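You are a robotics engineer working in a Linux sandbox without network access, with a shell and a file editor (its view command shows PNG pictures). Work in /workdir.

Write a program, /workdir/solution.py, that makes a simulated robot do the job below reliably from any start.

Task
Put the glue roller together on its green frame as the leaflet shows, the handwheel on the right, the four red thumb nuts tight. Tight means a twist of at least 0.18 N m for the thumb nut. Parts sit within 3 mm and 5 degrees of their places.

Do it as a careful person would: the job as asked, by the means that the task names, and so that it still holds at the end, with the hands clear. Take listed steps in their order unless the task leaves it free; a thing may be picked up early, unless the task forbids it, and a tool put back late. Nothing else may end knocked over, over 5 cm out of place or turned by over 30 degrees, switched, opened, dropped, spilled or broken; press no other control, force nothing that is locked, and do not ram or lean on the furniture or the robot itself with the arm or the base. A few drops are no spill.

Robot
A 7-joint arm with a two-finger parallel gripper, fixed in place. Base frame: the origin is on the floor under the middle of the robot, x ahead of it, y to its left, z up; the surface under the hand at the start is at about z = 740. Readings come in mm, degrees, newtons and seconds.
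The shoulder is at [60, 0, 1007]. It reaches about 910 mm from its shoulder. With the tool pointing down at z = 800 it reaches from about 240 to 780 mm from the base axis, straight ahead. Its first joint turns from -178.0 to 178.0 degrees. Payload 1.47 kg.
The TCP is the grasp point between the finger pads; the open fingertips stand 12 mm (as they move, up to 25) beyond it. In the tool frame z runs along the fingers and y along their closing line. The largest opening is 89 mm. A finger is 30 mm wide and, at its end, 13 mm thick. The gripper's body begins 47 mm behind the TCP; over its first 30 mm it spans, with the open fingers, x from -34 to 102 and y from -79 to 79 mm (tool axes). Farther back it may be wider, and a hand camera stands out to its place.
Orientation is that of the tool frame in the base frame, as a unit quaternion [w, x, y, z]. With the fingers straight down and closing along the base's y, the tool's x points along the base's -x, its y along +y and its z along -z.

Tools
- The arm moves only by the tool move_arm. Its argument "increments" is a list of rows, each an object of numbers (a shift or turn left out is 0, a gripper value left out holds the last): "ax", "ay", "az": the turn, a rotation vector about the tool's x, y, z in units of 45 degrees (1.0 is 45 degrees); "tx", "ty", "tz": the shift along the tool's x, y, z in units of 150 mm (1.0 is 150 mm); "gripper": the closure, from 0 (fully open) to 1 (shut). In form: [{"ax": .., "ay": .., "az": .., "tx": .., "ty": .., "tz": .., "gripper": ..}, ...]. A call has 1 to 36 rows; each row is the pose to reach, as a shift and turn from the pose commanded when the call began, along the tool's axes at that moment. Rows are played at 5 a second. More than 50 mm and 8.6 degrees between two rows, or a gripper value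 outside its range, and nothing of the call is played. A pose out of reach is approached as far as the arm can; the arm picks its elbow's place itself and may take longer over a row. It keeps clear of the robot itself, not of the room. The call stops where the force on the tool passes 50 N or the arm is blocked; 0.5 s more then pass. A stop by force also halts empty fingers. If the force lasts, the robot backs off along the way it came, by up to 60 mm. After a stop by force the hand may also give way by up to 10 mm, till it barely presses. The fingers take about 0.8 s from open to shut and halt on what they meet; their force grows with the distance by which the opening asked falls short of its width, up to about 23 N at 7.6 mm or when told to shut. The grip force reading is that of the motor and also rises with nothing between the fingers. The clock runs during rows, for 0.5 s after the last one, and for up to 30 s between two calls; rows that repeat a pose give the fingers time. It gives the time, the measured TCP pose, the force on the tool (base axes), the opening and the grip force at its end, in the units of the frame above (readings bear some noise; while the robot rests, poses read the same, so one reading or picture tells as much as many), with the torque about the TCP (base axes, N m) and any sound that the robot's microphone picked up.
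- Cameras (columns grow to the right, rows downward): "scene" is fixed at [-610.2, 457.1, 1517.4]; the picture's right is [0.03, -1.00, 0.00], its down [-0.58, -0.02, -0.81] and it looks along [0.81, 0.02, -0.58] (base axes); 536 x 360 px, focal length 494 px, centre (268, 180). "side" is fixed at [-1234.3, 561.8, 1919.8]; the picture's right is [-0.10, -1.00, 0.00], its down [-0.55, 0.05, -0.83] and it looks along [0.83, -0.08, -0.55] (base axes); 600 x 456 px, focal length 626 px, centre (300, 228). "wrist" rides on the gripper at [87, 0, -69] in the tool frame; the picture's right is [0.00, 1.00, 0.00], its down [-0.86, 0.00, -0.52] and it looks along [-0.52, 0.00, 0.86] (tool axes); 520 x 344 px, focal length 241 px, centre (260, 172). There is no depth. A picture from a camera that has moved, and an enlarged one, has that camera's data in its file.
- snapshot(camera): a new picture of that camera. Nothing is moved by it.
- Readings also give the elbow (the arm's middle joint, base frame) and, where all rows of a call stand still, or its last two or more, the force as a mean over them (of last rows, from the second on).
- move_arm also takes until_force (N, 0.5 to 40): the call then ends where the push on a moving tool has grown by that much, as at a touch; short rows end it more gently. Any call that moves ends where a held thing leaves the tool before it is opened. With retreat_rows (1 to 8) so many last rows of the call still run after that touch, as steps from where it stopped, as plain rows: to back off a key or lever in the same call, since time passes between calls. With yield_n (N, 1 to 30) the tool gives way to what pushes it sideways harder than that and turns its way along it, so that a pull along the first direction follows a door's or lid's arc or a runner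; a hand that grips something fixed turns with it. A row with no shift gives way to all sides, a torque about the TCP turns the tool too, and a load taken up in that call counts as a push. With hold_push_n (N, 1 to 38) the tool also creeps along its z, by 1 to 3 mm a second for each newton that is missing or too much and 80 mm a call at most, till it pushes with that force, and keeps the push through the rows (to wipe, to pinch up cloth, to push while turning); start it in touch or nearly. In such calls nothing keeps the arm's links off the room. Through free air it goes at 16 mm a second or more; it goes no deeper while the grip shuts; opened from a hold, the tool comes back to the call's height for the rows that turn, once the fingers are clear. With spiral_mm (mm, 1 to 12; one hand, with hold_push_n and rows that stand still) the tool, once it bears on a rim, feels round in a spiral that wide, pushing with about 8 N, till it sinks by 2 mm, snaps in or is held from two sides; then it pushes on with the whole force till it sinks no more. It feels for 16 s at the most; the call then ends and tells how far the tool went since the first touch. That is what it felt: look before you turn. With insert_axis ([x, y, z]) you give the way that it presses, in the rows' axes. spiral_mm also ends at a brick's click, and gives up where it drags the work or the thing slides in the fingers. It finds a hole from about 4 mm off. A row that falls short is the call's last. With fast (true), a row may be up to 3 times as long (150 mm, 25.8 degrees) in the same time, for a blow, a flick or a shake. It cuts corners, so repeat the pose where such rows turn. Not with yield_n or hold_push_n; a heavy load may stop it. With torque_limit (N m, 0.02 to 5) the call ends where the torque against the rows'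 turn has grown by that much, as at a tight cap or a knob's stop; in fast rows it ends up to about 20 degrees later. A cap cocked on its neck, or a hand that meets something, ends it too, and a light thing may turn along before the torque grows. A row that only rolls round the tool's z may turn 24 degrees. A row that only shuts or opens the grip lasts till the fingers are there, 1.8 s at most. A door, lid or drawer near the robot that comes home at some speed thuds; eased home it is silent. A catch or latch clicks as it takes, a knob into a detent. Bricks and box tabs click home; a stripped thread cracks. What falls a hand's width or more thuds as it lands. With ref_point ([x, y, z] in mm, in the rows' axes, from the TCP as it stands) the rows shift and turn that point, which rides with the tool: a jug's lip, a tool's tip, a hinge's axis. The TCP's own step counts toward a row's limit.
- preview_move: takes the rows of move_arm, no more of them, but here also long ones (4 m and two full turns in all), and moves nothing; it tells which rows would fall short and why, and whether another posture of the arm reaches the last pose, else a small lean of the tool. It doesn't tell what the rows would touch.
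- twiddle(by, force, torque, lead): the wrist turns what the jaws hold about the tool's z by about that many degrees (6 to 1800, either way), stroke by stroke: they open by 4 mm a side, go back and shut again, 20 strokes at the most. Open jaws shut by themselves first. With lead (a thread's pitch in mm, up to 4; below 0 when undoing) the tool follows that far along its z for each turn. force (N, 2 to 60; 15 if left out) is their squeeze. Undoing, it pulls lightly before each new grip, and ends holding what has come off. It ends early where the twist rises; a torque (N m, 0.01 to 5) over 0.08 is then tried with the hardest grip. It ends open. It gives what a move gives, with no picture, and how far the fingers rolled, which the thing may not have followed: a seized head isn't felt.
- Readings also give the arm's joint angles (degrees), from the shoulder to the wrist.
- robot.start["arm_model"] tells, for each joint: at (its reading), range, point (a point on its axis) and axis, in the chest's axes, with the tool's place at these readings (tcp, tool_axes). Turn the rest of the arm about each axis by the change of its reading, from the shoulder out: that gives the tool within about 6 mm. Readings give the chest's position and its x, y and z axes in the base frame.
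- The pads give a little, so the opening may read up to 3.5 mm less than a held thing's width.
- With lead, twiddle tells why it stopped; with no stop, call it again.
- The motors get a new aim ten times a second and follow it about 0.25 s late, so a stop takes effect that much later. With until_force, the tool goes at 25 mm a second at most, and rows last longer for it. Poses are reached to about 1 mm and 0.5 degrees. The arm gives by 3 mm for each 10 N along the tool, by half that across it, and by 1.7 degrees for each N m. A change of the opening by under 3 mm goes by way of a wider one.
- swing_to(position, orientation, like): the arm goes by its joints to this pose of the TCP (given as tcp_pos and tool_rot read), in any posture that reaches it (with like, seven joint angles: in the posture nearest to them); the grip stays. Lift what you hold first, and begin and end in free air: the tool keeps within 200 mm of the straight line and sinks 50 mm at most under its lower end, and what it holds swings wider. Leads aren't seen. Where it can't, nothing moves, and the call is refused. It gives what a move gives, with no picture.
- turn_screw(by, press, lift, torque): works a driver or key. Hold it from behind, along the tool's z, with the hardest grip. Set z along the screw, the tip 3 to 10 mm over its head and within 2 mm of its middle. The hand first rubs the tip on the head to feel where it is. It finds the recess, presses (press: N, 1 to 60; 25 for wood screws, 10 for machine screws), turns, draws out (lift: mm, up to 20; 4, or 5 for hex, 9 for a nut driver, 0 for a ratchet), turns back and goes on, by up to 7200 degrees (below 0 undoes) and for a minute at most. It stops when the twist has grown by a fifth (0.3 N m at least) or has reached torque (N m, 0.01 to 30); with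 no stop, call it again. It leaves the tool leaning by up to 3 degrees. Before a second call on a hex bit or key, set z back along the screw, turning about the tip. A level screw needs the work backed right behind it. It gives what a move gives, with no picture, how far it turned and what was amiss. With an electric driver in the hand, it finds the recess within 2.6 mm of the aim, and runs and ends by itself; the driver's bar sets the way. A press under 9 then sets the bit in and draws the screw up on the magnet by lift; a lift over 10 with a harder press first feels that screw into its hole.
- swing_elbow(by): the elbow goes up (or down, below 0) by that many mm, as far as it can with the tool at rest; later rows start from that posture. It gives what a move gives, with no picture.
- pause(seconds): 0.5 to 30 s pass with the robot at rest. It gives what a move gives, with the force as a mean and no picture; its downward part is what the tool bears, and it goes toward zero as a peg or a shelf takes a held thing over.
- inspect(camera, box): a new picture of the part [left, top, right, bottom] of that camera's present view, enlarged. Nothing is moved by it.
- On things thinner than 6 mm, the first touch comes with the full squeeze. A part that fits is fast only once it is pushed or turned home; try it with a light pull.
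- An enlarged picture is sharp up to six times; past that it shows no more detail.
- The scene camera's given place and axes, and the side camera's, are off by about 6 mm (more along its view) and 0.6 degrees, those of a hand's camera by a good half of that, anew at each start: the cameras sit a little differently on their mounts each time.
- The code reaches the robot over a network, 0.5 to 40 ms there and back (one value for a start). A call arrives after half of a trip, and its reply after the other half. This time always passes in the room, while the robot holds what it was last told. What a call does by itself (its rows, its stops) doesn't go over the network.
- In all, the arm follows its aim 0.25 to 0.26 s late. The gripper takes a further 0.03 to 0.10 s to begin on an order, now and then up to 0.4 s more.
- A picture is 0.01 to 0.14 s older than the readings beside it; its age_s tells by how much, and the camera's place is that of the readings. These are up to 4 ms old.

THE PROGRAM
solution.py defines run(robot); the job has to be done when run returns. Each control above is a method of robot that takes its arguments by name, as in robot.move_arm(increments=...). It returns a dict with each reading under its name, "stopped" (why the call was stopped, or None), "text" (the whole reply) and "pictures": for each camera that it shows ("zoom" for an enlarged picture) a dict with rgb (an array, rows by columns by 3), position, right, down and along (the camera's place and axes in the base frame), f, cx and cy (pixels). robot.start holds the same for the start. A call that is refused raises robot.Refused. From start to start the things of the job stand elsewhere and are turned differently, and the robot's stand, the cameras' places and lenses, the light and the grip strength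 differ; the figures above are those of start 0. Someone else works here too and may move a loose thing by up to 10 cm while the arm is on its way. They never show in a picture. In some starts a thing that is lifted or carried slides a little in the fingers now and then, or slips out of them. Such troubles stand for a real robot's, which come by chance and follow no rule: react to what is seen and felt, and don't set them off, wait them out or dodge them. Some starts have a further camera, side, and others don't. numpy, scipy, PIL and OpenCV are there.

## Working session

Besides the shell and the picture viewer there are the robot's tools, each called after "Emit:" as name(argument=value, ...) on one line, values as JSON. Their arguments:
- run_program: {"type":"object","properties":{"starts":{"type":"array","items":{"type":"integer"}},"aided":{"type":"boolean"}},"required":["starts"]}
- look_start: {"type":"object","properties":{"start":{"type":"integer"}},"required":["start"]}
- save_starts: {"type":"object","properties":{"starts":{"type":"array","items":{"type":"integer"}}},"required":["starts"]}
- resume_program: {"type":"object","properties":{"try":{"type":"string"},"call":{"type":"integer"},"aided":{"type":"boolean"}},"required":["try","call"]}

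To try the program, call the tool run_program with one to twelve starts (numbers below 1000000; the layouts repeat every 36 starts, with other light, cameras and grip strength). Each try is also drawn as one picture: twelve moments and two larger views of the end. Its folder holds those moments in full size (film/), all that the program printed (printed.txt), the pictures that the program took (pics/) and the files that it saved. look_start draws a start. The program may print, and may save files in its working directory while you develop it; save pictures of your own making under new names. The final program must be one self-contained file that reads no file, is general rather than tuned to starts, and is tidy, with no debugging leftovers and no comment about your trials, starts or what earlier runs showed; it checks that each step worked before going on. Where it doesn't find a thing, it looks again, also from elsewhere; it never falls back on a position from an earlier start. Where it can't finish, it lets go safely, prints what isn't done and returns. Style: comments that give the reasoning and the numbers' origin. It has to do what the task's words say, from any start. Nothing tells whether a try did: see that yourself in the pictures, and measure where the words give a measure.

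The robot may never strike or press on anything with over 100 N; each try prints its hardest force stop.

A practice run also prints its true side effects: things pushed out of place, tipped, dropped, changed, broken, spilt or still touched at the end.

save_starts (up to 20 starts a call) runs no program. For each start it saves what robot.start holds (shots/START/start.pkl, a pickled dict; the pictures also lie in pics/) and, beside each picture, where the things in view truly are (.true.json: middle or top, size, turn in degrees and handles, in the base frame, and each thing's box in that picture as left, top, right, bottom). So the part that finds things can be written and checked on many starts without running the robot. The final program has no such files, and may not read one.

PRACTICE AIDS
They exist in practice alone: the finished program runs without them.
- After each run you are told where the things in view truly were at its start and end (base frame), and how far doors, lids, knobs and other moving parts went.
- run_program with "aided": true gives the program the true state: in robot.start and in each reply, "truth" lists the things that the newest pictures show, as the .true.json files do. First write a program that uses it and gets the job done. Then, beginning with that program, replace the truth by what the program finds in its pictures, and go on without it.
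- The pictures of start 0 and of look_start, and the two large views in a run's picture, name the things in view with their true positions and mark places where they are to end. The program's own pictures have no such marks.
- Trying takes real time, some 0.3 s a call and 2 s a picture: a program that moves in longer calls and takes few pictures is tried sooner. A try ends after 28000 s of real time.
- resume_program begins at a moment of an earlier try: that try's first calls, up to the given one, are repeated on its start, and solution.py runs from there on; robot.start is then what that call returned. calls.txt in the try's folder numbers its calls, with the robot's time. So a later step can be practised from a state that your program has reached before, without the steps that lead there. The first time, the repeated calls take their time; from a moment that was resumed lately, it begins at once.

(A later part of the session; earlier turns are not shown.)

```bash
cd /workdir && cat src/50_world.py src/60_hand.py
```

```text
# ---------------------------------------------------------------- room to move

CRUISE = 200  # height of the lowest point on the way across: 30 over the studs
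CELL = 4      # of the bench's map, which is laid out in the frame's axes
BENCH_GRID = np.stack(np.meshgrid(np.arange(-900., 900, CELL), np.arange(-400., 500, CELL), 0), -1)[:, :, 0]


def cells(points):
    """The map's rows and columns at these points."""
    col, row = np.moveaxis(np.round((points - BENCH_GRID[0, 0])[..., :2] / CELL).astype(int), -1, 0)
    return np.clip(row, 0, len(BENCH_GRID) - 1), np.clip(col, 0, BENCH_GRID.shape[1] - 1)


class Thing:
    def __init__(self, kind, T):
        self.kind, self.T = kind, T
        self.examined = False  # measured from close by since it last moved
        self.home = False      # seen on its seat
        self.failed = []       # grips that did not work on it

    @property
    def body(self):
        return self.kind.shape, self.T

    @property
    def middle(self):
        return place(self.T, self.kind.shape.middle)

    @property
    def skin(self):
        return place(self.T, self.kind.shape.skin)


def crossing(boxes, points, way):
    """How far along `way` the boxes can be shifted and still hold one of the
    points; 0 if they meet none from where they are on."""
    way = np.where(np.abs(way) < 1e-4, 1e-4, way)
    q = np.ascontiguousarray((points / way).T, np.float32)
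    ends = np.sort(boxes / way[:, None], axis=2).astype(np.float32)
    enter = reduce(np.maximum, [q[k] - ends[:, k, 1:] for k in range(3)])
    leave = reduce(np.minimum, [q[k] - ends[:, k, :1] for k in range(3)])
    return leave[enter < leave].max(initial=0)


class Space:
    """Obstacles: points on things, the bench top, and walls (normal, offset)."""
    CORNERS = np.array(list(itertools.product((0, 1), repeat=3)))

    def __init__(self, points, level, walls):
        self.points, self.level, self.walls = np.asfortranarray(points), level, walls

    def near(self, spot, radius=300):
        return Space(self.points[norm(self.points[:, :2] - spot[:2], axis=1) < radius], self.level, self.walls)

    def distance_to_line(self, a, b):
        """From the nearest of the points that stand high enough to matter."""
        points = self.points[self.points[:, 2] > min(a[2], b[2]) - FOREARM_ROOM] - a
        share = np.clip(points @ (b - a) / norm(b - a) ** 2, 0, 1)
        return norm(points - share[:, None] * (b - a), axis=1).min(initial=np.inf)

    def lift_needed(self, boxes, T, margin):
        """How far the boxes, posed at T, must be raised to be free there and above."""
        corners = place(T, boxes[:, [0, 1, 2], self.CORNERS].reshape(-1, 3))
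        if any((corners @ normal).max() > offset - 2 * margin for normal, offset in self.walls):
            return np.inf
        low, high = corners.min(0), corners.max(0)
        x, y, z = self.points.T
        reach = 2 * margin
        under = (x > low[0] - reach) & (x < high[0] + reach) & (y > low[1] - reach) & (y < high[1] + reach)
        points = (self.points[under & (z > low[2] - reach)] - T[:3, 3]) @ T[:3, :3]
        return max(self.level + 1 - low[2], crossing(boxes + [-margin, margin], points, T[2, :3]))

    def free(self, boxes, T, margin):
        return self.lift_needed(boxes, T, margin) <= 0


class World:
    """Where everything is believed to be."""

    def __init__(self, frame):
        self.frame = frame
        self.things = []
        self.clutter = np.zeros((0, 3))  # points on whatever else stands on the bench
        self.walls = []
        self.bench = np.zeros(BENCH_GRID.shape[:2], bool)  # where the bare top has been seen
        self.top = None                  # the bench top's x and y ranges, in the frame's axes
        self.leaflet = np.full(BENCH_GRID.shape[1], 1e4)  # the y of its foot at each x of the grid

    @property
    def level(self):
        return self.frame.T[2, 3]

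    def bodies(self, *but):
        return [t.body for t in [self.frame] + self.things if t not in but]

    def loose(self, *but):
        return [t for t in self.things if t.kind.handles and not t.home and t not in but]

    def lacks(self, kind):
        return kind.count - sum(t.kind is kind for t in self.things)

    def on_top(self, spots):
        """Which of these places (x, y) lie on the bench top and not behind the leaflet's foot."""
        local = (spots[:, :2] - self.frame.T[:2, 3]) @ self.frame.T[:2, :2]
        before = local[:, 1] < np.interp(local[:, 0], BENCH_GRID[0, :, 0], self.leaflet)
        return before & ((local > self.top[:, 0]) & (local < self.top[:, 1])).all(1)

    def clashes(self, new):
        """Whether a supposed thing would take much the same room as a known one."""
        def within(a, b):
            shape, points = b.kind.shape, place(inv(b.T), a.skin)
            if not b.kind.handles:
                return (shape.distance(points) < -1).mean()
            return ((points > shape.low - 1) & (points < shape.high + 1)).all(1).mean() * bool(a.kind.handles)

        return any(max(within(new, t), within(t, new)) > .2 for t in [self.frame] + self.things
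                   if norm(t.middle - new.middle) < t.kind.radius + new.kind.radius + 60)

    def space(self, *but):
        points = [t.skin for t in [self.frame] + self.things if t not in but]
        return Space(np.vstack(points + [self.clutter]), self.level, self.walls)

    def over(self, kind, T, *but):
        """Loose things that reach over a thing lying at T, or into its place, rather than lie under it."""
        back, found = inv(T), []
        for other in self.loose(*but):
            if norm((other.middle - T[:3, 3])[:2]) < kind.radius + other.kind.radius + 40:
                points = place(back, other.skin - 2 * UP)  # less 2 mm for what merely touches
                above, below = [kind.shape.hides(place(back, T[:3, 3] + a * 1e4 * UP), points).sum() for a in SIDES]
                if above > 2 + below / 4:
                    found.append(other)
        return found


# ---------------------------------------------------------------- grips

class Grip:
    """The tool's pose in a thing's axes, the width held, and what speaks against it."""

    def __init__(self, T, width, cost):
        self.T, self.width, self.cost = T, width, cost


@lru_cache(None)
def grips(kind):
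    """All ways to lay the pads on the kind's handles. A good one has much of
    the pad on the face, with the thing's weight hanging right under it."""
    found = []
    for handle, width, half, (low, high) in kind.handles:
        face = np.array([(u, 0, z) for u in np.linspace(-half, half, 2 * int(half) + 1)
                         for z in np.linspace(low, high, int(high - low) + 1)])
        face, tip = place(handle, face), tip_depth(width)
        for flip, tilt in itertools.product((0, 180), range(0, 360, 10)):
            R = handle @ spin(2, flip) @ spin(1, tilt) @ DOWN
            local, centre = place(inv(R), face), place(inv(R), kind.centre)
            x, z = local[:, 0], local[:, 2]
            shifts = [s for s in range(-70, 71, 5 if half < 20 else 7) if x.min() - 9 < centre[0] + s < x.max() + 9]
            for shift, bite in itertools.product(shifts, (3.5, 4.8, 7, 10, 14, 19, 26)):
                under = np.abs(x - centre[0] - shift) <= 15
                depth = z[under].min() + bite
                touch = under & (z <= depth - .5)
                if touch.sum() < 12 or depth > z[under].max() + 15:
                    continue
                area = touch.sum() * (bite if low == high else 1)
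                lever = norm([x[touch].mean() - centre[0], shift / 2, centre[1]])
                cost = 60 / np.sqrt(area) + 12 / bite + lever / (4 + np.hypot(x[touch].std(), z[touch].std()))
                found.append(Grip(R @ pose((centre[0] + shift, 0, depth - tip)), width, cost))
    return found, np.array([g.T for g in found]), np.array([g.cost for g in found])


def posture_costs(arm, tools):
    """Upright and untwisted suits the arm best; past 62 degrees of lean the wrist would meet the bench."""
    lean = np.degrees(np.arccos(np.clip(-tools[:, 2, 2], -1, 1)))
    fine = lean < 62
    fine[fine] = arm.reaches(tools[fine]) & arm.reaches(raised(tools[fine], LIFT_OFF))
    costs = np.full(len(tools), np.inf)
    costs[fine] = lean[fine] / 15 + (arm.posture(tools[fine])[1] / 120) ** 2
    return costs


class Plan:
    """Take a thing by this grip with the fingers `play` wider a side, and
    bring it to the goal."""

    def __init__(self, thing, grip, play, goal, cost):
        self.thing, self.grip, self.play, self.goal, self.cost = thing, grip, play, goal, cost


RELEASE_PLAY = 3.5  # the pads give by up to 1.75 a side; as much again frees the thing
LIFT_OFF = 85       # straight up by this much clears a standing spacer


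def plan_move(arm, thing, goals, space, step=None):
    """The best grip that has room at the thing and at one of the goals, or None."""
    kind, fall = thing.kind, step.fall if step else 0
    options, tools, costs = grips(kind)
    costs = costs + posture_costs(arm, thing.T @ tools)
    for T in thing.failed:
        costs += 8 * ((norm(tools[:, :3, 3] - T[:3, 3], axis=1) < 15) & (np.abs(tools[:, :3, 1] @ T[:3, 1]) > .8))
    if step:  # held by one wall, a thing droops too much to be fitted
        costs[np.abs((tools[:, :3, 1] * tools[:, :3, 3]).sum(1)) > 20] = np.inf
    if step and kind is NUT:  # the tool's z has to be the thread's axis
        costs[(tools[:, 2, 2] > -.999) | (norm(tools[:, :2, 3], axis=1) > .1)] = np.inf
    costs = np.array([costs + posture_costs(arm, goal @ tools) for goal in goals])
    here, there = space.near(thing.T[:3, 3]), [space.near(goal[:3, 3]) for goal in goals]

    @lru_cache(None)
    def room_to_take(i):
        grip, T = options[i], thing.T @ options[i].T
        slant = int(abs(T[2, 1]) * 8)  # fingers that close at a slant still rise straight up
        room = None, np.inf
        if not arm.clears(T, space):
            return room
        for play, margin, cost in ((2, 1, 9), (3.5, 2, 3), (5, 3.5, 1), (8, 6, 0)):
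            if not here.free(hand_boxes(grip.width, play + slant), T, margin) or crossing(
                    hand_boxes(grip.width + 2 * play) + [-1, 1], place(inv(grip.T), kind.shape.skin), -UP):
                break
            room = play + slant, cost
        return room

    best, least = None, np.inf
    for k in np.argsort(costs, axis=None):
        g, i = divmod(k, len(options))
        if costs[g, i] >= least:
            break
        play, cost = room_to_take(i)
        if costs[g, i] + cost < least:
            grip = options[i]
            short = there[g].lift_needed(hand_boxes(grip.width, RELEASE_PLAY), goals[g] @ grip.T, 1.5)
            cost += costs[g, i] + (short > 0) + short / 4
            if short <= fall and cost < least and arm.clears(raised(goals[g], short) @ grip.T, space):
                best, least = Plan(thing, grip, play, goals[g], cost), cost
    return best


def free_places(arm, world, thing, sideways=False):
    """For each of the best places to put a thing down, the poses it may have there:
    on bare bench, with room round it and within easy reach. A roller needs a cradle."""
    kind, F = thing.kind, world.frame.T
    if REST_UNDER.get(kind) is CRADLE:
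        cradles = [raised(t.T, kind.rests[0]) for t in world.things if t.kind is CRADLE]
        return [[T, T @ spin(2, 180)] for T in cradles if not world.over(kind, T)]
    bare = world.bench.copy()
    bare[cells(place(inv(F), world.space().points))] = False
    distance = cv2.distanceTransform(bare.astype(np.uint8), cv2.DIST_L2, 5) * CELL
    spots = BENCH_GRID[::3, ::3][bare[::3, ::3] & (np.abs(BENCH_GRID[::3, ::3, 0]) < 560)]
    postures = ([P for P in kind.postures(True) if abs(P[2, 2]) < .5] if sideways
                else [S for S in kind.symmetries if S[0, 0] > .99])
    turns = [spin(2, heading) @ P for P in postures for heading in range(0, 360, 30)]
    footprints = [np.unique(np.round(place(T, kind.shape.skin) * [1, 1, 0] / 6), axis=0) * 6 for T in turns]
    room = np.array([distance[cells(spots[:, None] + footprint)].min(1) for footprint in footprints]).T
    stretch = arm.posture(np.array([tool_pose(p + LIFT_OFF * UP, 0) for p in place(F, spots)]))[0]
    merit = np.minimum(room.max(1), 70) - 400 * np.maximum(np.abs(stretch - .65) - .2, 0)
    best = []
    for i in np.argsort(norm(place(F, spots) - thing.middle, axis=1) / 40 - merit):
        if room[i].max() > 12 and len(best) < 8 and all(norm(spots[i] - spots[k]) > 60 for k in best):
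            best.append(i)
    return [[F @ pose(spots[i]) @ T for T, r in zip(turns, room[i]) if r > max(12, .5 * room[i].max())] for i in best]


def plans_aside(arm, world, thing, *without):
    """Moves to a free place that leave the thing upright or, failing that
    for one that has tumbled, on another side."""
    space = world.space(thing, *without)
    for sideways in (False, True)[:1 + (thing.T[2, 2] < .5)]:
        for goals in free_places(arm, world, thing, sideways):
            if plan := plan_move(arm, thing, goals, space):
                yield plan


def plan_step(arm, world, step):
    """The next move toward a step: its part to the seat if that can be done at
    once, else the part to a free place for a fresh grip, else out of the way
    with what hinders either. Returns the plan and whether it ends on the seat."""
    kind, seat = step.kind, world.frame.T @ pose(step.seat)
    parts = sorted((t for t in world.loose() if t.kind is kind), key=lambda t: (not t.examined, -abs(t.T[2, 2])))

    def to_seat(thing, *without):
        if not world.over(kind, thing.T, thing, *without) + world.over(kind, seat, thing, *without):
            return plan_move(arm, thing, [seat @ S for S in kind.symmetries], world.space(thing, *without), step)

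    def aside(thing, *without):
        if not world.over(thing.kind, thing.T, thing, *without):
            return next(plans_aside(arm, world, thing, *without), None)

    def for_fresh_grip(thing, *without):
        if not world.over(kind, thing.T, thing, *without):
            return next((plan for plan in plans_aside(arm, world, thing, *without)
                         if abs(plan.goal[2, 2]) < .5 or to_seat(Thing(kind, plan.goal), thing, *without)), None)

    def hindrances(move, thing):
        """The fewest loose things that must go for the move to work. The hand needs about 130 mm round it."""
        def gap(other):
            return min(thing.kind.shape.distance(place(inv(T), other.skin)).min() for T in (thing.T, seat))

        near = sorted((t for t in world.loose(thing) if gap(t) < 130), key=gap)
        if not move(thing, *near):
            return []
        for other in near[::-1]:
            if move(thing, *(t for t in near if t is not other)):
                near.remove(other)
        return near

    for move, thing in itertools.product((to_seat, for_fresh_grip), parts):
        if plan := move(thing):
            return plan, move is to_seat
    for move, thing in itertools.product((to_seat, for_fresh_grip, aside), parts):
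        queue = hindrances(move, thing) or [thing] * (move is aside)
        for other in queue:  # it grows by what hinders the hindrances
            if plan := aside(other):
                return plan, False
            queue += [t for t in hindrances(aside, other) if t not in queue]
    raise Lost(parts, f"there is no room to take hold of the {kind.name} and seat it")


# ---------------------------------------------------------------- the leaflet's steps

class Step:
    """One part and its seat in the frame's axes.
    entry: the height of the part's origin at which it first meets a guide
    fall: how far it may slide down its guide by itself, where the hand can't follow"""

    def __init__(self, kind, seat, entry, fall=0):
        self.kind, self.seat, self.fall = kind, np.array(seat, float), fall
        self.rise = entry - seat[2]

    def goal_for(self, thing, world):
        """Of the seat's poses that look alike, the one turned most as the thing is."""
        goals = [world.frame.T @ pose(self.seat) @ S for S in self.kind.symmetries]
        return min(goals, key=lambda goal: norm(turn_of(inv(goal) @ thing.T)))

    def is_over_seat(self, thing, world):
        """Whether a thing is on this seat or in the guides that lead to it."""
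        goal = self.goal_for(thing, world)
        x, y, z = (thing.T - goal)[:3, 3]
        return np.hypot(x, y) < 5 and z < self.rise + 12 and norm(turn_of(inv(goal) @ thing.T)) < 25


def both_sides(kind, z, entry, fall=0):
    return [Step(kind, (85 * a, 0, z), entry, fall) for a in SIDES]


STEPS = (both_sides(BRASS, 29, 144, 44) + [Step(TROUGH, (0, 0, 12), 17)]
         + [Step(STEEL, (0, 0, 49), 54)]
         + [Step(FEED, (0, -80, 66), 72), Step(WIPER, (0, 28.5, 46), 67, 10)]
         + both_sides(SPACER, 49, 144) + [Step(RUBBER, (0, 0, 123), 128)]
         + both_sides(BLACK, 123, 144, 4) + both_sides(BRIDGE, 144.7, 169)
         + [Step(NUT, (85 * a, 33 * b, 153.7), 169) for a, b in ((-1, -1), (-1, 1), (1, -1), (1, 1))])
# ---------------------------------------------------------------- travelling and looking

class Hand:
    """The gripper with its camera: gets about among the things and looks at them."""

    def __init__(self, robot):
        self.robot, self.arm = robot, Arm(robot)
        self.world = None
        self.held, self.hold = None, None  # the thing in the fingers, and its pose in the tool's axes
        self.mount, self.balance = np.eye(4), None

    def boxes(self):
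        boxes = hand_boxes(round(self.arm.gap))
        if self.held is None:
            return boxes
        corners = place(self.hold, self.held.kind.shape.corners)
        return np.vstack([boxes, [np.c_[corners.min(0), corners.max(0)]]])

    def way_out(self, T, space):
        """From T straight up as far as need be or the arm reaches, then in
        toward the robot until there is room to turn at cruising height."""
        arm, boxes = self.arm, self.boxes()
        lowest = place(T, boxes[:, [0, 1, 2], Space.CORNERS].reshape(-1, 3))[:, 2].min()
        rise = max(self.world.level + CRUISE - lowest, 0)
        up = raised(T, max([z for z in np.linspace(0, rise, 20) if arm.reaches(raised(T, z))], default=0))
        aloft = raised(T, rise)
        turning = np.array([spans(125, 125, (lowest - T[2, 3], 300))])
        for _ in range(20):
            if arm.posture(aloft)[0] < .97 and space.free(turning, pose(aloft[:3, 3]), 5):
                break
            aloft = arm.drawn_in(aloft, 15)
        return [up, aloft]

    def way_across(self, start, end):
        """A leaning hand swings its wrist outward as it turns, so it may have to cross nearer the robot."""
        arm = self.arm
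        for d in range(0, 200, 20):
            ends = [arm.drawn_in(T, d * (arm.posture(T)[0] > .7)) for T in (start, end)]
            if arm.posture(np.array(arm.line(*ends, 30, 8)))[0].max() < .98:
                break
        return ends

    def travel(self, goal):
        """To a pose that is free from above: directly if the way is clear, else over the top."""
        arm, space = self.arm, self.world.space(self.held)
        route = []
        if not all(arm.posture(T)[0] < .985 and space.free(self.boxes(), T, 10) for T in arm.line(arm.aim, goal, 15, 8)):
            out, back = self.way_out(arm.aim, space), self.way_out(goal, space)[::-1]
            route = out + self.way_across(out[-1], back[0]) + back
        for T in route + [goal]:
            if not np.allclose(T, arm.aim, atol=.02):
                arm.go(T)
                if T[2, 3] > self.world.level + CRUISE:
                    arm.raise_elbow()

    def open_wide(self):
        if self.arm.closure and self.held is None:
            self.arm.fingers(OPENING)

    def shoot(self, points, zoom=None):
        """A picture by the hand's camera, centred on the points and enlarged to hold them."""
        size = np.array([520, 344])
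        q = place(inv(self.arm.at @ CAMERA), np.atleast_2d(points))
        uv = np.clip(q[:, :2] / np.maximum(q[:, 2:], 20) * FOCAL + size / 2, 0, size)
        zoom = zoom or np.clip((size / (np.ptp(uv, axis=0) + 30)).min(), 1, 5)
        half = size / 2 / zoom
        at = np.clip((uv.min(0) + uv.max(0)) / 2, half, size - half)
        reply = self.robot.inspect(camera="wrist", box=[float(v) for v in (*at - half, *at + half)])
        fingers = fingers_shape(round(self.arm.gap)), self.arm.at
        view = View(reply["pictures"]["zoom"], self.mount, fingers, self.balance)
        self.balance = view.balance
        return view

    def stations(self, target, elevation, distance, above_centre=12):
        """Reachable tool poses, all round, whose camera sees the target from
        that elevation; a little above the picture's centre is clear of the fingers."""
        found = []
        for heading in range(0, 360, 15):
            T = tool_pose((0, 0, 0), heading, (0, elevation - above_centre - 58.8, 0))
            camera = T @ CAMERA @ spin(0, above_centre)
            T[:3, 3] = target - camera[:3, 2] * distance - camera[:3, 3]
            if self.arm.reaches(T):
                found.append(T)
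        return found

    def look_at(self, points, elevation, but=None, unlike=()):
        """Goes where most of these points show, from another side than the
        views `unlike`, and takes an enlarged picture."""
        world, target = self.world, (points.min(0) + points.max(0)) / 2
        space, others = world.space(self.held), world.bodies(but, self.held)
        sample = points[::len(points) // 30 + 1]
        nearest = 170 + .8 * norm(np.ptp(points, axis=0))

        def merit(T):
            eye = (T @ CAMERA)[:3, 3]
            ray = (eye - target) / norm(eye - target)
            hidden = np.zeros(len(sample), bool)
            for shape, P in others:
                if norm((P[:3, 3] - target)[:2]) < 280:
                    hidden |= shape.hides(place(inv(P), eye), place(inv(P), sample))
            alike = max([ray @ (v.eye - target) / norm(v.eye - target) for v in unlike], default=0)
            twist = self.arm.posture(T)[1]
            effort = abs(twist - self.arm.reply["joint angles"][6]) / 1500 + (twist / 400) ** 2
            return -3 * hidden.mean() - 2 * max(alike - .8, 0) - effort - norm(eye - target) / 1500

        for lower in (0, 15, 30):
            found = [T for distance in (nearest, nearest + 70, nearest + 160)
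                     for T in self.stations(target, elevation - lower, distance)
                     if space.free(hand_boxes(0, OPENING / 2), T, 15)]
            if found:
                self.travel(max(found, key=merit))
                self.open_wide()
                return self.shoot(np.vstack([points + d for d in 12 * np.vstack([np.eye(3), -np.eye(3)])]))
        raise Trouble("the camera can get to no place from which to look")
```

```bash
cd /workdir && cat src/65_survey.py
```

```text
# ---------------------------------------------------------------- finding things

BENCH_LEVEL = 740    # about; the frame's fit gives the true height
SCAN_HEIGHT = 450    # of the camera: the fingertips then pass 40 over the leaflet
SCAN_STEP = 133      # a third of an enlarged picture, so each place is seen from several sides
LEAFLET_SLOPE, LEAFLET_HEIGHT = 3.3, 295  # it leans back by 17 degrees
GONE, FOUND, GOOD = .25, .55, .8  # agreement with the pictures: true things reach 0.8 to 0.95


def best_of(scored):
    return max(scored, key=lambda pair: pair[0], default=(0, None))


def green_spot(view):
    """The score and place of the greenest patch with bench about it, within reach."""
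    rgb = cv2.GaussianBlur(view.rgb, (0, 0), .8)
    spots = view.on_level(np.dstack(np.meshgrid(*map(np.arange, view.size))), BENCH_LEVEL + 50)
    reach = np.abs(norm(spots[..., :2], axis=2) - 620) < 330
    size = 70 * view.f / norm(view.eye - (400, 0, BENCH_LEVEL))
    green = colour_share(rgb, "green") * ramp(rgb.mean(-1), 105, 85) * reach
    score = cv2.GaussianBlur(green, (0, 0), size) * np.minimum(
        cv2.GaussianBlur(colour_share(rgb, "bench"), (0, 0), 2 * size), .3)
    best = np.unravel_index(score.argmax(), score.shape)
    return score[best], spots[best] - 50 * UP


def refine(kind, T, views, others, tilted=False):
    """The pose near T that fits the pictures best, and its agreement with them.
    A middling fit may have caught on a neighbour's edge, so it is tried from beside
    too. The thing keeps its height and tilt, unless freeing them fits better."""
    shape = kind.shape
    views = [v for v in views if v.shows(place(T, [*shape.corners, shape.middle])).any()]

    def attempt(start, spread):
        reaches = (12, 12, 10, 8, 8, 6) * (spread is TUMBLED) + (6, 4, 3, 2, 1.5, 1, 1)
        P = fit(shape, start, views, reaches, spread, others)
        return (agreement(kind, P, views, others) or 0) - (.03 if kind is FEED else .08) * (spread is TUMBLED), P

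    tries = [attempt(T, STANDING)]
    for shift in ((0, 6, 0), (0, -6, 0), (6, 0, 0), (-6, 0, 0)):
        if .4 < best_of(tries)[0] < GOOD:
            tries.append(attempt(T @ pose(shift), STANDING))
    flat = best_of(tries)[1]
    for dz, roll in ((0, 0), (-8, 0), (5, 18), (5, -18)) if tilted else ():
        if best_of(tries)[0] < GOOD or kind is FEED and not dz:  # it often lies aslant on other parts
            tries.append(attempt(raised(flat, dz) @ spin(0, roll), TUMBLED))
    return best_of(tries)


def candidates(world, kind, views, tumbled):
    """The best fits of a kind to pictures from above, as (agreement, thing)."""
    others, found = world.bodies(), []
    known = [view.silhouettes(others) for view in views]
    for rest in kind.postures(tumbled):
        likely = [g for view, mask in zip(views, known)
                  for g in guesses(kind, rest, view, world.level, world.on_top, mask)]
        tried = []
        for _, T in sorted(likely, key=lambda g: -g[0]):
            guess = Thing(kind, T)
            good = [t.middle for match, t in found if match > GOOD]
            if len(good) >= world.lacks(kind) or len(tried) >= 2 * world.lacks(kind) + 4:
                break
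            # A place gets up to three tries, from the guesses of different pictures.
            if sum(norm(guess.middle - m) < 20 for m in tried + 3 * good) < 3 and not world.clashes(guess):
                tried.append(guess.middle)
                fits = [refine(kind, start, views, others, tumbled or kind is FEED)
                        for start in (T, T @ spin(2, 180))[:1 + (kind is STEEL)]]
                match, P = best_of(fits)
                found.append((match, Thing(kind, P)))
    return found


def search(world, views, tumbled=()):
    """Adds the things that the world lacks and these pictures show; the kinds in
    `tumbled` may lie on any side. Large things go first, so that small ones
    aren't seen in their details."""
    for group in ([RUBBER, STEEL, TROUGH, FEED, WIPER], [BRIDGE, SPACER], [BRASS, BLACK, NUT]):
        found = [f for kind in group if world.lacks(kind) for f in candidates(world, kind, views, kind in tumbled)]
        for match, thing in sorted(found, key=lambda f: -f[0]):
            thing.match = match
            if match > FOUND and world.lacks(thing.kind) and not world.clashes(thing):
                world.things.append(thing)


def add_rests(world, views):
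    """A wooden rest is mostly hidden by its parts, but it must be right under them."""
    for kind, rest in REST_UNDER.items():
        lying = [t.T for t in world.loose() if t.kind is kind and t.T[2, 3] > world.level + kind.rests[0] - 3]
        if lying:
            T = pose((*np.mean(lying, axis=0)[:2, 3], world.level), (0, 0, bearing(lying[0][:, 0])))
            world.things.append(Thing(rest, T))
    match, rest = best_of(candidates(world, FEED_REST, views, False))
    if match > FOUND:
        world.things.append(rest)


class Surveyor(Hand):
    """Builds up the world from pictures and keeps it up to date."""

    def survey(self):
        self.find_frame()
        views = self.scan()
        self.map_leaflet()
        if self.calibrate() < .55:
            raise Trouble("the green frame does not match its pictures")
        for view in views:
            view.T = view.given @ self.mount
        self.world.bench[:] = False
        self.map_bench(views)
        self.map_leaflet()
        search(self.world, views)
        add_rests(self.world, views)

    def overhead(self, spot, heading):
        """The pose that has the camera over the spot and looking down, shifted
        in or out as far as the arm needs to be at ease; None if that takes too much."""
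        T = tool_pose((0, 0, 0), heading, (0, 28, 0))
        T[:3, 3] = spot + SCAN_HEIGHT * UP - (T @ CAMERA)[:3, 3]
        inward = (self.arm.shoulder - spot) * [1, 1, 0]
        for d in sorted(range(-200, 260, 20), key=abs):
            shifted = pose(inward / norm(inward) * d) @ T
            stretch, _, behind = self.arm.posture(shifted)
            if self.arm.reaches(shifted) and stretch < .96 and behind < ELBOW_ROOM - 40:
                return shifted
        return None

    def find_frame(self):
        arm = self.arm
        arm.go(raised(arm.aim, max(0, BENCH_LEVEL + 360 - arm.aim[2, 3])))
        for _ in range(3):
            cameras = [name for name in self.robot.start["pictures"] if name != "wrist"]
            spots = [green_spot(View(self.robot.snapshot(camera=name)["pictures"][name])) for name in cameras]
            for score, spot in sorted(spots, key=lambda s: -s[0]):
                station = self.overhead(spot, bearing(arm.shoulder - spot))
                if score < .03 or station is None:
                    continue
                arm.go(station)
                view = self.shoot(spot, 1)
                for _, T in guesses(FRAME, np.eye(4), view, BENCH_LEVEL, lambda p: norm(p - spot[:2], axis=1) < 300,
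                                    view.silhouettes([])):
                    match, T = refine(FRAME, T, [view], ())
                    if match > .3:
                        self.world = World(Thing(FRAME, T))
                        self.map_bench([view])
                        return
            # The arm itself may hide the frame: draw it in toward its base and look again.
            inward = pose((arm.shoulder - arm.aim[:3, 3]) * [.25, .25, 0]) @ arm.aim
            if arm.reaches(inward):
                arm.go(inward)
        raise Trouble("the green frame is nowhere to be seen")

    def map_bench(self, views):
        """Marks where the bench's blue shows; its extent gives the top's edges."""
        world = self.world
        for view in views:
            uv = view.project(place(world.frame.T, BENCH_GRID))
            world.bench |= ((uv > 0) & (uv < view.size - 1)).all(-1) & (colour_share(view.sample(uv), "bench") > .5)
        solid = cv2.morphologyEx(world.bench.astype(np.uint8), cv2.MORPH_OPEN, np.ones((3, 3)))
        columns, rows = solid.sum(0), solid.sum(1)
        xs, ys = BENCH_GRID[0, columns > columns.max() / 4, 0], BENCH_GRID[rows > rows.max() / 4, 0, 1]
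        world.top = np.array([[xs.min(), xs.max()], [ys.min(), ys.max()]])
        # The bench may stand against a wall at its back and ends, 25 mm off.
        F = world.frame.T
        world.walls = [(sign * F[:3, axis], sign * (F[:3, axis] @ F[:3, 3] + world.top[axis, end]) + 22)
                       for axis, end, sign in ((0, 0, -1), (0, 1, 1), (1, 1, 1))]

    def scan(self, around=0, extent=np.inf):
        """Pictures of the bench from above, both ways from that x of the frame's."""
        world, views = self.world, []
        F = world.frame.T
        for way in SIDES:
            for x in itertools.count(around + SCAN_STEP * (way > 0), way * SCAN_STEP):
                (left, right), (near, far) = world.top
                if abs(x - around) > extent or not left < x + way * 20 < right:
                    break
                x = np.clip(x, left + 120, right - 120)
                station = self.overhead(place(F, (x, .65 * near + .35 * far, 0)), bearing(-F[:3, 1]))
                if station is None:
                    break
                self.travel(station)
                self.open_wide()
                pair = [self.shoot(place(F, (x, near + share * (far - near), 0)), 2.2) for share in (.24, .78)]
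                self.map_bench(pair)
                views += pair
        return views

    def map_leaflet(self):
        """The leaflet is what covers a long stretch of the bench's back."""
        xs, ys = BENCH_GRID[0, :, 0], BENCH_GRID[:, 0, 1]
        (left, right), (_, far) = self.world.top
        rows = np.flatnonzero(ys < far - 8)[::-1]
        front = median_filter(ys[rows][self.world.bench[rows].argmax(0)], 31)
        covered = binary_opening((front < far - 50) & (xs > left) & (xs < right), np.ones(40))
        self.world.leaflet = np.where(covered, front, 1e4)
        self.world.clutter = place(self.world.frame.T, np.reshape(
            [(x, y + z / LEAFLET_SLOPE, z) for x, y in zip(xs[covered], front[covered])
             for z in [*range(0, LEAFLET_HEIGHT, 6), LEAFLET_HEIGHT]], (-1, 3)))

    def calibrate(self):
        """Fits the frame, and with it the camera's true seat on the hand, to
        views from several sides. Views from near and far tell a shift of the
        camera from a turn. Returns how well the frame agrees with them."""
        frame, views = self.world.frame, []
        toward = bearing(self.arm.shoulder - frame.middle)
        whole, left, right = (0, -15, 70), (-85, 0, 144), (85, 0, 144)
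        for shots in ([(whole, 0, 85, 330), (whole, -115, 55, 330), (whole, 0, 58, 330), (whole, 115, 55, 330)],
                      [(right, 115, 60, 190), (left, 115, 60, 190), (left, -70, 60, 190), (right, -70, 60, 190)]):
            for target, side, elevation, distance in shots:
                target = place(frame.T, target)
                options = [T for T in self.stations(target, elevation, distance, 0)
                           if self.world.space().free(self.boxes(), T, 15)]
                if options:
                    self.travel(min(options, key=lambda T: abs(wrap(heading_and_lean(T)[0] - toward - side))))
                    views.append(self.shoot(target, 1.5))
            frame.T, self.mount = fit(FRAME.shape, frame.T, views, (8, 6, 5, 4, 3, 2, 2, 1.5, 1, 1),
                                      (20, 20, 10, .05, .05, 20), mount=self.mount)
        return agreement(FRAME, frame.T, views) or 0

    def check_around(self, target):
        """Looks whether the loose things round one are still where they were."""
        world, view = self.world, self.shoot(target.middle, 1)
        gone = []
        for thing in world.loose(target):
            others = world.bodies(thing)
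            if norm((thing.middle - target.middle)[:2]) < 200 and view.shows(thing.skin, others).mean() > .6:
                shape = thing.kind.shape
                seen = fit(shape, thing.T, [view], (3, 2), (2, 2, .1, .1, .1, 2), others)
                match = agreement(thing.kind, seen, [view], others)
                if match is not None and match < GONE:
                    note('gone', thing.kind.name, match); keep(view, [thing.body], 'gone', others)
                    gone.append(thing)
        if gone:
            raise Lost(gone, f"the {gone[0].kind.name} is no longer where it was seen")

    def examine(self, thing):
        """Measures where a thing lies from close by, from above and at a slant."""
        world, kind, others = self.world, thing.kind, self.world.bodies(thing)
        views = [self.look_at(thing.skin, 85, thing)]
        views.append(self.look_at(thing.skin, 58, thing, views))
        tries = [refine(kind, thing.T, views, others, tilted=True)]
        if tries[0][0] < .92 and kind.radius < 25:  # a small part looks much alike on any side
            known = views[0].silhouettes(others)
            for rest in kind.postures() + kind.postures(tumbled=True):
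                for _, T in guesses(kind, rest, views[0], world.level,
                                    lambda spots: norm(spots - thing.middle[:2], axis=1) < 20, known, most=1):
                    about = pose(place(T, kind.shape.middle))
                    tries += [refine(kind, P, views, others) for P in (T, about @ spin(2, 180) @ inv(about) @ T)]
        match, T = best_of(tries)
        note('examined', thing.kind.name, d6(inv(thing.T) @ T), match, len(tries), d6(inv(world.frame.T) @ T)); keep(views[1], [(thing.kind.shape, T)], 'examine', others)
        if match < FOUND:
            raise Lost([thing], f"the {thing.kind.name} is not where it was seen")
        thing.T = T
        thing.T, thing.examined = raised(T, max(world.level - thing.skin[:, 2].min(), 0)), True
        if thing.kind is FEED:  # small parts may peep out from under it
            search(world, views[:1])

    def find(self, kinds, near):
        """Looks for things of these kinds round a spot, then all over the bench;
        each time first for standing ones, then for ones that have tumbled."""
        world, x = self.world, place(inv(self.world.frame.T), near)[0]
        allowed = {kind: world.lacks(kind) - n for kind, n in Counter(kinds).items()}
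        for extent in (SCAN_STEP + 1, np.inf):
            views = self.scan(x, extent)
            for tumbled in ((), kinds):
                search(world, views, tumbled)
                if all(world.lacks(kind) <= n for kind, n in allowed.items()):
                    return
```

```bash
cd /workdir && cat src/70_skills.py src/80_job.py
```

```text
# ---------------------------------------------------------------- taking and fitting parts

GIVE = .15         # mm that the arm gives sideways for each newton
TIGHT = .18        # N m, as the task asks
TIGHTEN_TO = .3    # N m: a good margin over that, and about what the pads can pass on


class Fitter(Surveyor):
    """Takes parts, and sets them on their seats or down on the bench."""

    def shift(self, by, **options):
        """A move from the present aim; in touch with something, that is what counts."""
        return self.arm.move(pose(by) @ self.arm.aim, **options)

    def take(self, plan):
        arm, thing, grip = self.arm, plan.thing, plan.grip
        kind, T = thing.kind, thing.T @ grip.T
        arm.fingers(grip.width + 2 * plan.play)
        self.travel(raised(T, LIFT_OFF))
        self.last_look(thing)
        thing.examined = False
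        thing.failed.append(grip.T)  # until it has proved itself
        if arm.move(raised(T, 30), stride=5, until_force=3) or (
                arm.move(T, stride=2.5, until_force=3) and norm((arm.at - T)[:3, 3]) > 1.5):
            raise Trouble(f"the fingers met something on the way to the {kind.name}")
        arm.fingers(0)
        if abs(arm.gap - grip.width) > 2.5:
            gap = arm.gap
            arm.fingers(grip.width + 2 * plan.play)
            raise Trouble(f"the fingers closed to {gap:.0f} mm on the {kind.name}, not {grip.width:.0f}")
        self.held, self.width = thing, grip.width
        self.hold = self.centred(inv(arm.at) @ thing.T, inv(grip.T))
        self.carry(self.shift(30 * UP, stride=3, until_force=15))
        self.carry(arm.go(raised(T, LIFT_OFF), stride=10))
        thing.failed.pop()

    def last_look(self, thing):
        """Someone may have moved the thing, or another next to it, while the hand was on its way."""
        kind, others = thing.kind, self.world.bodies(thing)
        view = self.shoot(thing.skin)
        seen = fit(kind.shape, thing.T, [view], (3, 2, 1.5), (3, 3, .1, .1, .1, 3), others)
        match = agreement(kind, seen, [view], others)
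        note('last look', d6(inv(thing.T) @ seen), match); keep(view, [thing.body], 'last', others)
        if match is not None and (match < FOUND - .15 or norm((seen - thing.T)[:3, 3]) > 2.5):
            raise Lost([thing], f"the {kind.name} is no longer where it was seen")
        self.check_around(thing)

    @staticmethod
    def centred(hold, like):
        """The pads square a thing up between them: of its pose in the tool only
        x, z and the turn about y stay free; the rest is as in `like`."""
        turn = turn_of(hold @ inv(like))[1]
        T = spin(1, turn) @ like
        T[[0, 2], 3] = hold[[0, 2], 3]
        return T

    def holding(self):
        return self.held is not None and abs(self.arm.gap - self.width) < 2.5

    def carry(self, stopped=None):
        """Checks, after a move, that the thing is still in the fingers and has come along."""
        if not self.holding():
            raise Trouble(f"the {self.held.kind.name} slipped out of the fingers")
        if stopped:
            raise Trouble(f"the {self.held.kind.name} caught on something: {stopped}")

    def check_hold(self):
        """Looks where the held thing now sits, since it may have slid or swung between the pads."""
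        arm, kind, tries = self.arm, self.held.kind, []
        view = self.shoot(place(arm.at @ self.hold, kind.shape.skin))
        pivot = pose((0, 0, tip_depth(self.width) - 6))
        for swing, slide in itertools.product((0, 12, -12, 25, -25), (0, 6)):
            if best_of(tries)[0] < GOOD - .1:
                start = arm.at @ pose((0, 0, slide)) @ pivot @ spin(1, swing) @ inv(pivot) @ self.hold
                seen = fit(kind.shape, start, [view], (4, 3, 2, 1.5, 1, 1, .7), (5, .5, 3, .3, 8, .3),
                           axes=arm.at[:3, :3])
                tries.append(((agreement(kind, seen, [view]) or 0) - .05 * bool(tries), seen))
        match, seen = best_of(tries)
        note('in hand', d6(inv(arm.at) @ seen @ inv(self.hold)), match, len(tries)); keep(view, [(kind.shape, seen)], 'hold')
        if match > GONE:
            self.hold = self.centred(inv(arm.at) @ seen, self.hold)

    def press_down(self, to, force=4):
        """Lowers the held thing's origin to that height; returns how far above it it stopped."""
        def height():
            return (self.arm.at @ self.hold)[2, 3] - to

        if height() < 12 or not self.shift(-(height() - 6) * UP, stride=3, until_force=force):
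            self.shift(-height() * UP, stride=1, until_force=force)
        self.carry()
        return height()

    def offset_from(self, goal):
        return (self.arm.at @ self.hold - goal)[:3, 3] * [1, 1, 0]

    def home_in(self, goal, height):
        """Brings the held thing to that height over its goal. A move lands up
        to a millimetre or two off, but the readings are true: the last
        stretch is made in steps, each of which takes out the miss of the one before."""
        self.carry(self.arm.go(raised(goal, height + 6) @ inv(self.hold), stride=8))
        for _ in range(3):
            note('home', self.offset_from(goal))
            self.carry(self.shift(-self.offset_from(goal) - 2 * UP, stride=1.5))
        note('homed', self.offset_from(goal))

    def feel_about(self, radius, back=np.zeros(3)):
        """Shifts by `back` and circles with a light push, so that the thing
        drops into a guide whose rim it stands on."""
        start = pose(back - UP) @ self.arm.aim  # 1 mm is a push of 3 N
        circle = [pose((x, y, 0)) @ start for x, y in ring((0, 0), radius, 12)]
        self.arm.play([start] * 2 + circle + circle[:1] + [start] * 3)

    def ease(self):
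        """Gives way to what pushes the held thing aside."""
        push = self.arm.force * [1, 1, 0]
        if norm(push) > 1.5:
            self.shift(np.clip(GIVE * push, -1.5, 1.5))

    def insert(self, step, goal):
        """Lowers the held part onto its seat, feeling its way into the guides, and lets go."""
        arm, kind = self.arm, step.kind
        # The wiper is only 2 mm shorter than the posts are apart. Turned
        # askew it passes between them with 3 mm to spare at each end.
        askew = spin(2, 14 * (kind is WIPER))
        clear = 133 if kind is WIPER else step.rise + 10
        self.carry(self.travel(raised(goal, max(clear, 175 - step.seat[2])) @ askew @ inv(self.hold)))
        self.check_hold()
        T = goal @ inv(self.hold)
        fall = self.world.space(self.held).lift_needed(hand_boxes(self.width, RELEASE_PLAY), T, 1)
        note('fall', fall)
        if fall > step.fall + 3 or arm.posture(T)[0] > .99:
            raise Trouble(f"the {kind.name} has slid in the fingers too far to be seated")
        if kind is WIPER:
            self.carry(arm.go(raised(goal, clear) @ askew @ inv(self.hold), stride=5))
            if self.press_down(goal[2, 3] + step.rise + 15, 2.5) > 1.5:
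                raise Trouble("the wiper bar does not pass between the posts")
            self.carry(arm.move(raised(T, step.rise + 15), swing=2))
            self.ease()
        else:
            self.home_in(goal, step.rise + 4)
        depth = fall or -1.5
        for radius in (.6, .9, 1.3, .6, 1.8, 2.4, 0):
            above = self.press_down(goal[2, 3] + depth) + depth
            note('down', d6(inv(goal) @ arm.at @ self.hold), self.world.frame.T[:3, :3].T @ arm.force)
            # A nut's thread starts 5 mm up; a part that is well down its guide slides on by itself.
            if above < (7.5 if kind is NUT else max(fall + 1.5, min(step.fall, 6))):
                return self.let_go(goal)
            on_rim = above > step.rise - 1.5
            self.feel_about(radius, -self.offset_from(goal) * on_rim)
            if not on_rim:
                self.ease()
        raise Trouble(f"the {kind.name} sticks {above:.0f} mm above its seat")

    def set_down(self, goal):
        """Puts the held thing on the bench, by feel."""
        T = goal @ inv(self.hold)
        self.carry(self.travel(raised(T, LIFT_OFF)))
        self.check_hold()
        self.carry(self.arm.go(raised(goal, 40) @ inv(self.hold), stride=10))
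        if self.press_down(goal[2, 3] - 2, 3) > 9:
            self.world.bench[cells(place(inv(self.world.frame.T) @ goal, self.held.kind.shape.skin))] = False
            raise Trouble(f"something is in the place where the {self.held.kind.name} was to be put down")
        self.let_go(goal)

    def let_go(self, T):
        """Opens the fingers, with the thing believed at T, and draws them up and away."""
        thing, arm = self.held, self.arm
        arm.fingers(self.width + 2 * RELEASE_PLAY)
        thing.T, self.held = T, None
        if self.shift(30 * UP, stride=3, until_force=6):
            raise Trouble(f"the fingers caught on the {thing.kind.name}")
        self.shift((LIFT_OFF - 30) * UP, stride=10, until_force=6)

    def check_seat(self, step, thing):
        """Looks from two sides how a part sits; one that has stuck is somewhere up its guide."""
        kind, goal, others = thing.kind, step.goal_for(thing, self.world), self.world.bodies(thing)
        thing.T, views, tries = goal, [], []
        for elevation in (60, 50, 75):
            views.append(self.look_at(thing.skin, elevation, thing, views))
            if len(views) > 1:
                tries = []
                for dz in np.arange(0, step.rise + 8, 8):
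                    if best_of(tries)[0] < GOOD - .1:
                        P = fit(kind.shape, raised(goal, dz), views, (5, 4, 3, 2, 1.5, 1, 1), (3, 3, 5, 3, 3, 3), others)
                        tries.append(((agreement(kind, P, views, others) or 0) - .05 * bool(dz), P))
                if best_of(tries)[0] > FOUND:
                    break
        match, seen = best_of(tries)
        note('seat', d6(inv(goal) @ seen), match, len(views)); keep(views[0], [(kind.shape, seen)], 'seat', others)
        if match < FOUND - .15:
            raise Lost([thing], f"the {kind.name} is not to be seen on its seat")
        seen = raised(seen, .5)  # bright edges bloom outward, which makes things look that much lower
        x, y, z = (seen - goal)[:3, 3]
        tilt = norm(turn_of(inv(goal) @ seen) * [1, 1, kind is not NUT])
        seated = np.hypot(x, y) < 2.8 and -3.5 < z < 2 and tilt < 4.5  # the seat itself keeps a part from being low
        thing.T, thing.examined = goal if seated else seen, True
        return seated

    def tighten(self, nut):
        """Screws a nut down its stud; returns the greatest twist that it was felt to bear."""
        arm = self.arm
        # The fingertips stay 8 mm over the bridge bar, and sink 3 mm in a call.
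        spot = np.r_[nut.T[:2, 3], self.world.level + STEPS[-1].seat[2] + 8 + tip_depth(26)]
        T = min((tool_pose(spot, heading) for heading in range(0, 360, 15)), key=lambda T: abs(arm.posture(T)[1]))
        arm.fingers(42)
        self.travel(raised(T, 40))
        if arm.move(T, stride=2.5, until_force=3):
            raise Trouble("the fingers met something on the way to a thumb nut")
        twists = []
        for _ in range(8):  # a call makes two and a half turns, and the thread has five and a half
            stopped = arm.twiddle(by=1800, lead=1, torque=TIGHTEN_TO)
            note('twiddle', stopped, arm.reply.get('fingers rolled'), arm.reply.get('strokes'), arm.at[2, 3] - spot[2], arm.reply.get('sound'))
            if stopped:
                told = re.search(r"(\d\.\d+) N m", stopped)
                twists.append(TIGHTEN_TO if "torque asked" in stopped else float(told[1]) if told else 0)
                if twists[-1] > TIGHT + .06 or len(twists) == 4:
                    break
            arm.fingers(42)
            arm.go(tool_pose(spot, heading_and_lean(arm.at)[0]), stride=3)
        arm.fingers(42)
        self.shift(40 * UP, stride=4, until_force=6)
        return max(twists, default=0)


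# ---------------------------------------------------------------- the job

class Job(Fitter):
    """Works through the leaflet, and puts right what goes wrong on the way."""

    def do(self, step):
        trouble, troubles = None, 0
        for _ in range(40):
            try:
                if trouble:
                    self.recover(trouble)
                    trouble = None
                if self.advance(step):
                    return
            except (Trouble, self.robot.Refused) as new:
                print(f"{step.kind.name}: {new}")
                trouble, troubles = new, troubles + 1
                if troubles == 8:
                    break
        raise Trouble(f"the {step.kind.name} could not be fitted")

    def advance(self, step):
        """One look or move toward a step; returns whether it is done."""
        world, kind = self.world, step.kind
        parts = [t for t in world.loose() if t.kind is kind]
        if not parts:
            self.find([kind], self.uncovered)
            if world.lacks(kind) + sum(t.kind is kind and t.home for t in world.things) == kind.count:
                raise Trouble(f"no {kind.name} is to be seen")
            return False
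        for thing in parts:
            if step.is_over_seat(thing, world) and (kind is NUT or not thing.examined):
                thing.home = self.check_seat(step, thing) if kind is not NUT else self.screw_on(step, thing)
                return thing.home
        if not any(t.examined for t in parts):
            self.examine(max(parts, key=lambda t: abs(t.T[2, 2])))
        plan, to_seat = plan_step(self.arm, world, step)
        if not plan.thing.examined:
            self.examine(plan.thing)
            return False
        note('plan', plan.thing.kind.name, 'seat' if to_seat else 'aside', plan.cost, plan.play, plan.grip.width)
        origin = plan.thing.middle
        self.take(plan)
        if to_seat:
            self.insert(step, plan.goal)
        else:
            self.set_down(plan.goal)
        if plan.thing.kind is FEED:
            self.look_under(origin)
        return False

    def look_under(self, spot):
        """The feed table may have hidden small parts, and those it lay on may have shifted."""
        world = self.world
        self.uncovered = spot
        under = [t for t in world.loose() if norm((t.middle - spot)[:2]) < FEED.radius + 15 and t.kind.radius < 25]
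        world.things = [t for t in world.things if t not in under]
        if any(map(world.lacks, PARTS)):
            self.find([kind for kind in PARTS for _ in range(world.lacks(kind))], spot)

    def screw_on(self, step, nut):
        if not nut.examined:
            self.check_seat(step, nut)
        nut.examined = False
        twist = self.tighten(nut)
        if not self.check_seat(step, nut) or twist < TIGHT:
            raise Trouble(f"a thumb nut is not down and tight; it bore {twist:.2f} N m")
        return True

    def recover(self, trouble):
        """Draws back, frees the hand, and finds what has gone astray."""
        arm, world, thing = self.arm, self.world, self.held
        lost = [t for t in getattr(trouble, "things", []) if t in world.things]
        near = lost[0].middle if lost else arm.at[:3, 3]
        world.things = [t for t in world.things if t not in lost]
        if thing and not self.holding():
            thing.T, self.held = arm.at @ self.hold, None
            if not any(step.kind is thing.kind and step.is_over_seat(thing, world) for step in STEPS):
                world.things.remove(thing)
                lost.append(thing)
        if arm.at[2, 3] < world.level + CRUISE + 60:
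            self.shift(40 * UP, stride=3, until_force=15)
        if self.held:
            self.put_away()
        if lost:
            self.find([t.kind for t in lost], near)

    def put_away(self):
        """Sets the held thing down, as it is held, in a free place."""
        arm, world, thing = self.arm, self.world, self.held
        space, boxes = world.space(thing), hand_boxes(self.width, RELEASE_PLAY)
        for goals in free_places(arm, world, thing) + [[thing.T]]:
            tools = np.array([goal @ inv(self.hold) for goal in goals])
            costs = posture_costs(arm, tools)
            for i in np.argsort(costs)[:np.isfinite(costs).sum()]:
                if space.lift_needed(boxes, tools[i], 1.5) < 4:
                    return self.set_down(goals[i])
        self.set_down(thing.T)

    def stand_clear(self):
        """Frees the hand, if it still holds something, and takes it up out of the way."""
        try:
            if self.holding():
                self.put_away()
            self.held = None
            if self.world:
                for T in self.way_out(self.arm.aim, self.world.space()):
                    self.arm.go(T, stride=15)
                self.open_wide()
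        except (Trouble, self.robot.Refused) as trouble:
            print(f"Could not take the hand clear: {trouble}")


def run(robot):
    job, todo = Job(robot), list(STEPS)
    try:
        job.survey()
        job.uncovered = job.world.frame.middle
        while todo:
            note('==', todo[0].kind.name, job.arm.reply['time'])
            job.do(todo[0])
            todo.pop(0)
        # Tightening one nut may have eased the other on its bridge bar.
        twists = [job.tighten(t) for t in job.world.things if t.kind is NUT]
        print("The glue roller is together; the thumb nuts bore", ", ".join(f"{t:.2f}" for t in twists), "N m.")
    except (Trouble, robot.Refused) as trouble:
        print(f"Stopped: {trouble}. Not done:", ", ".join(s.kind.name for s in todo) or "the nuts' last check")
    job.stand_clear()
```

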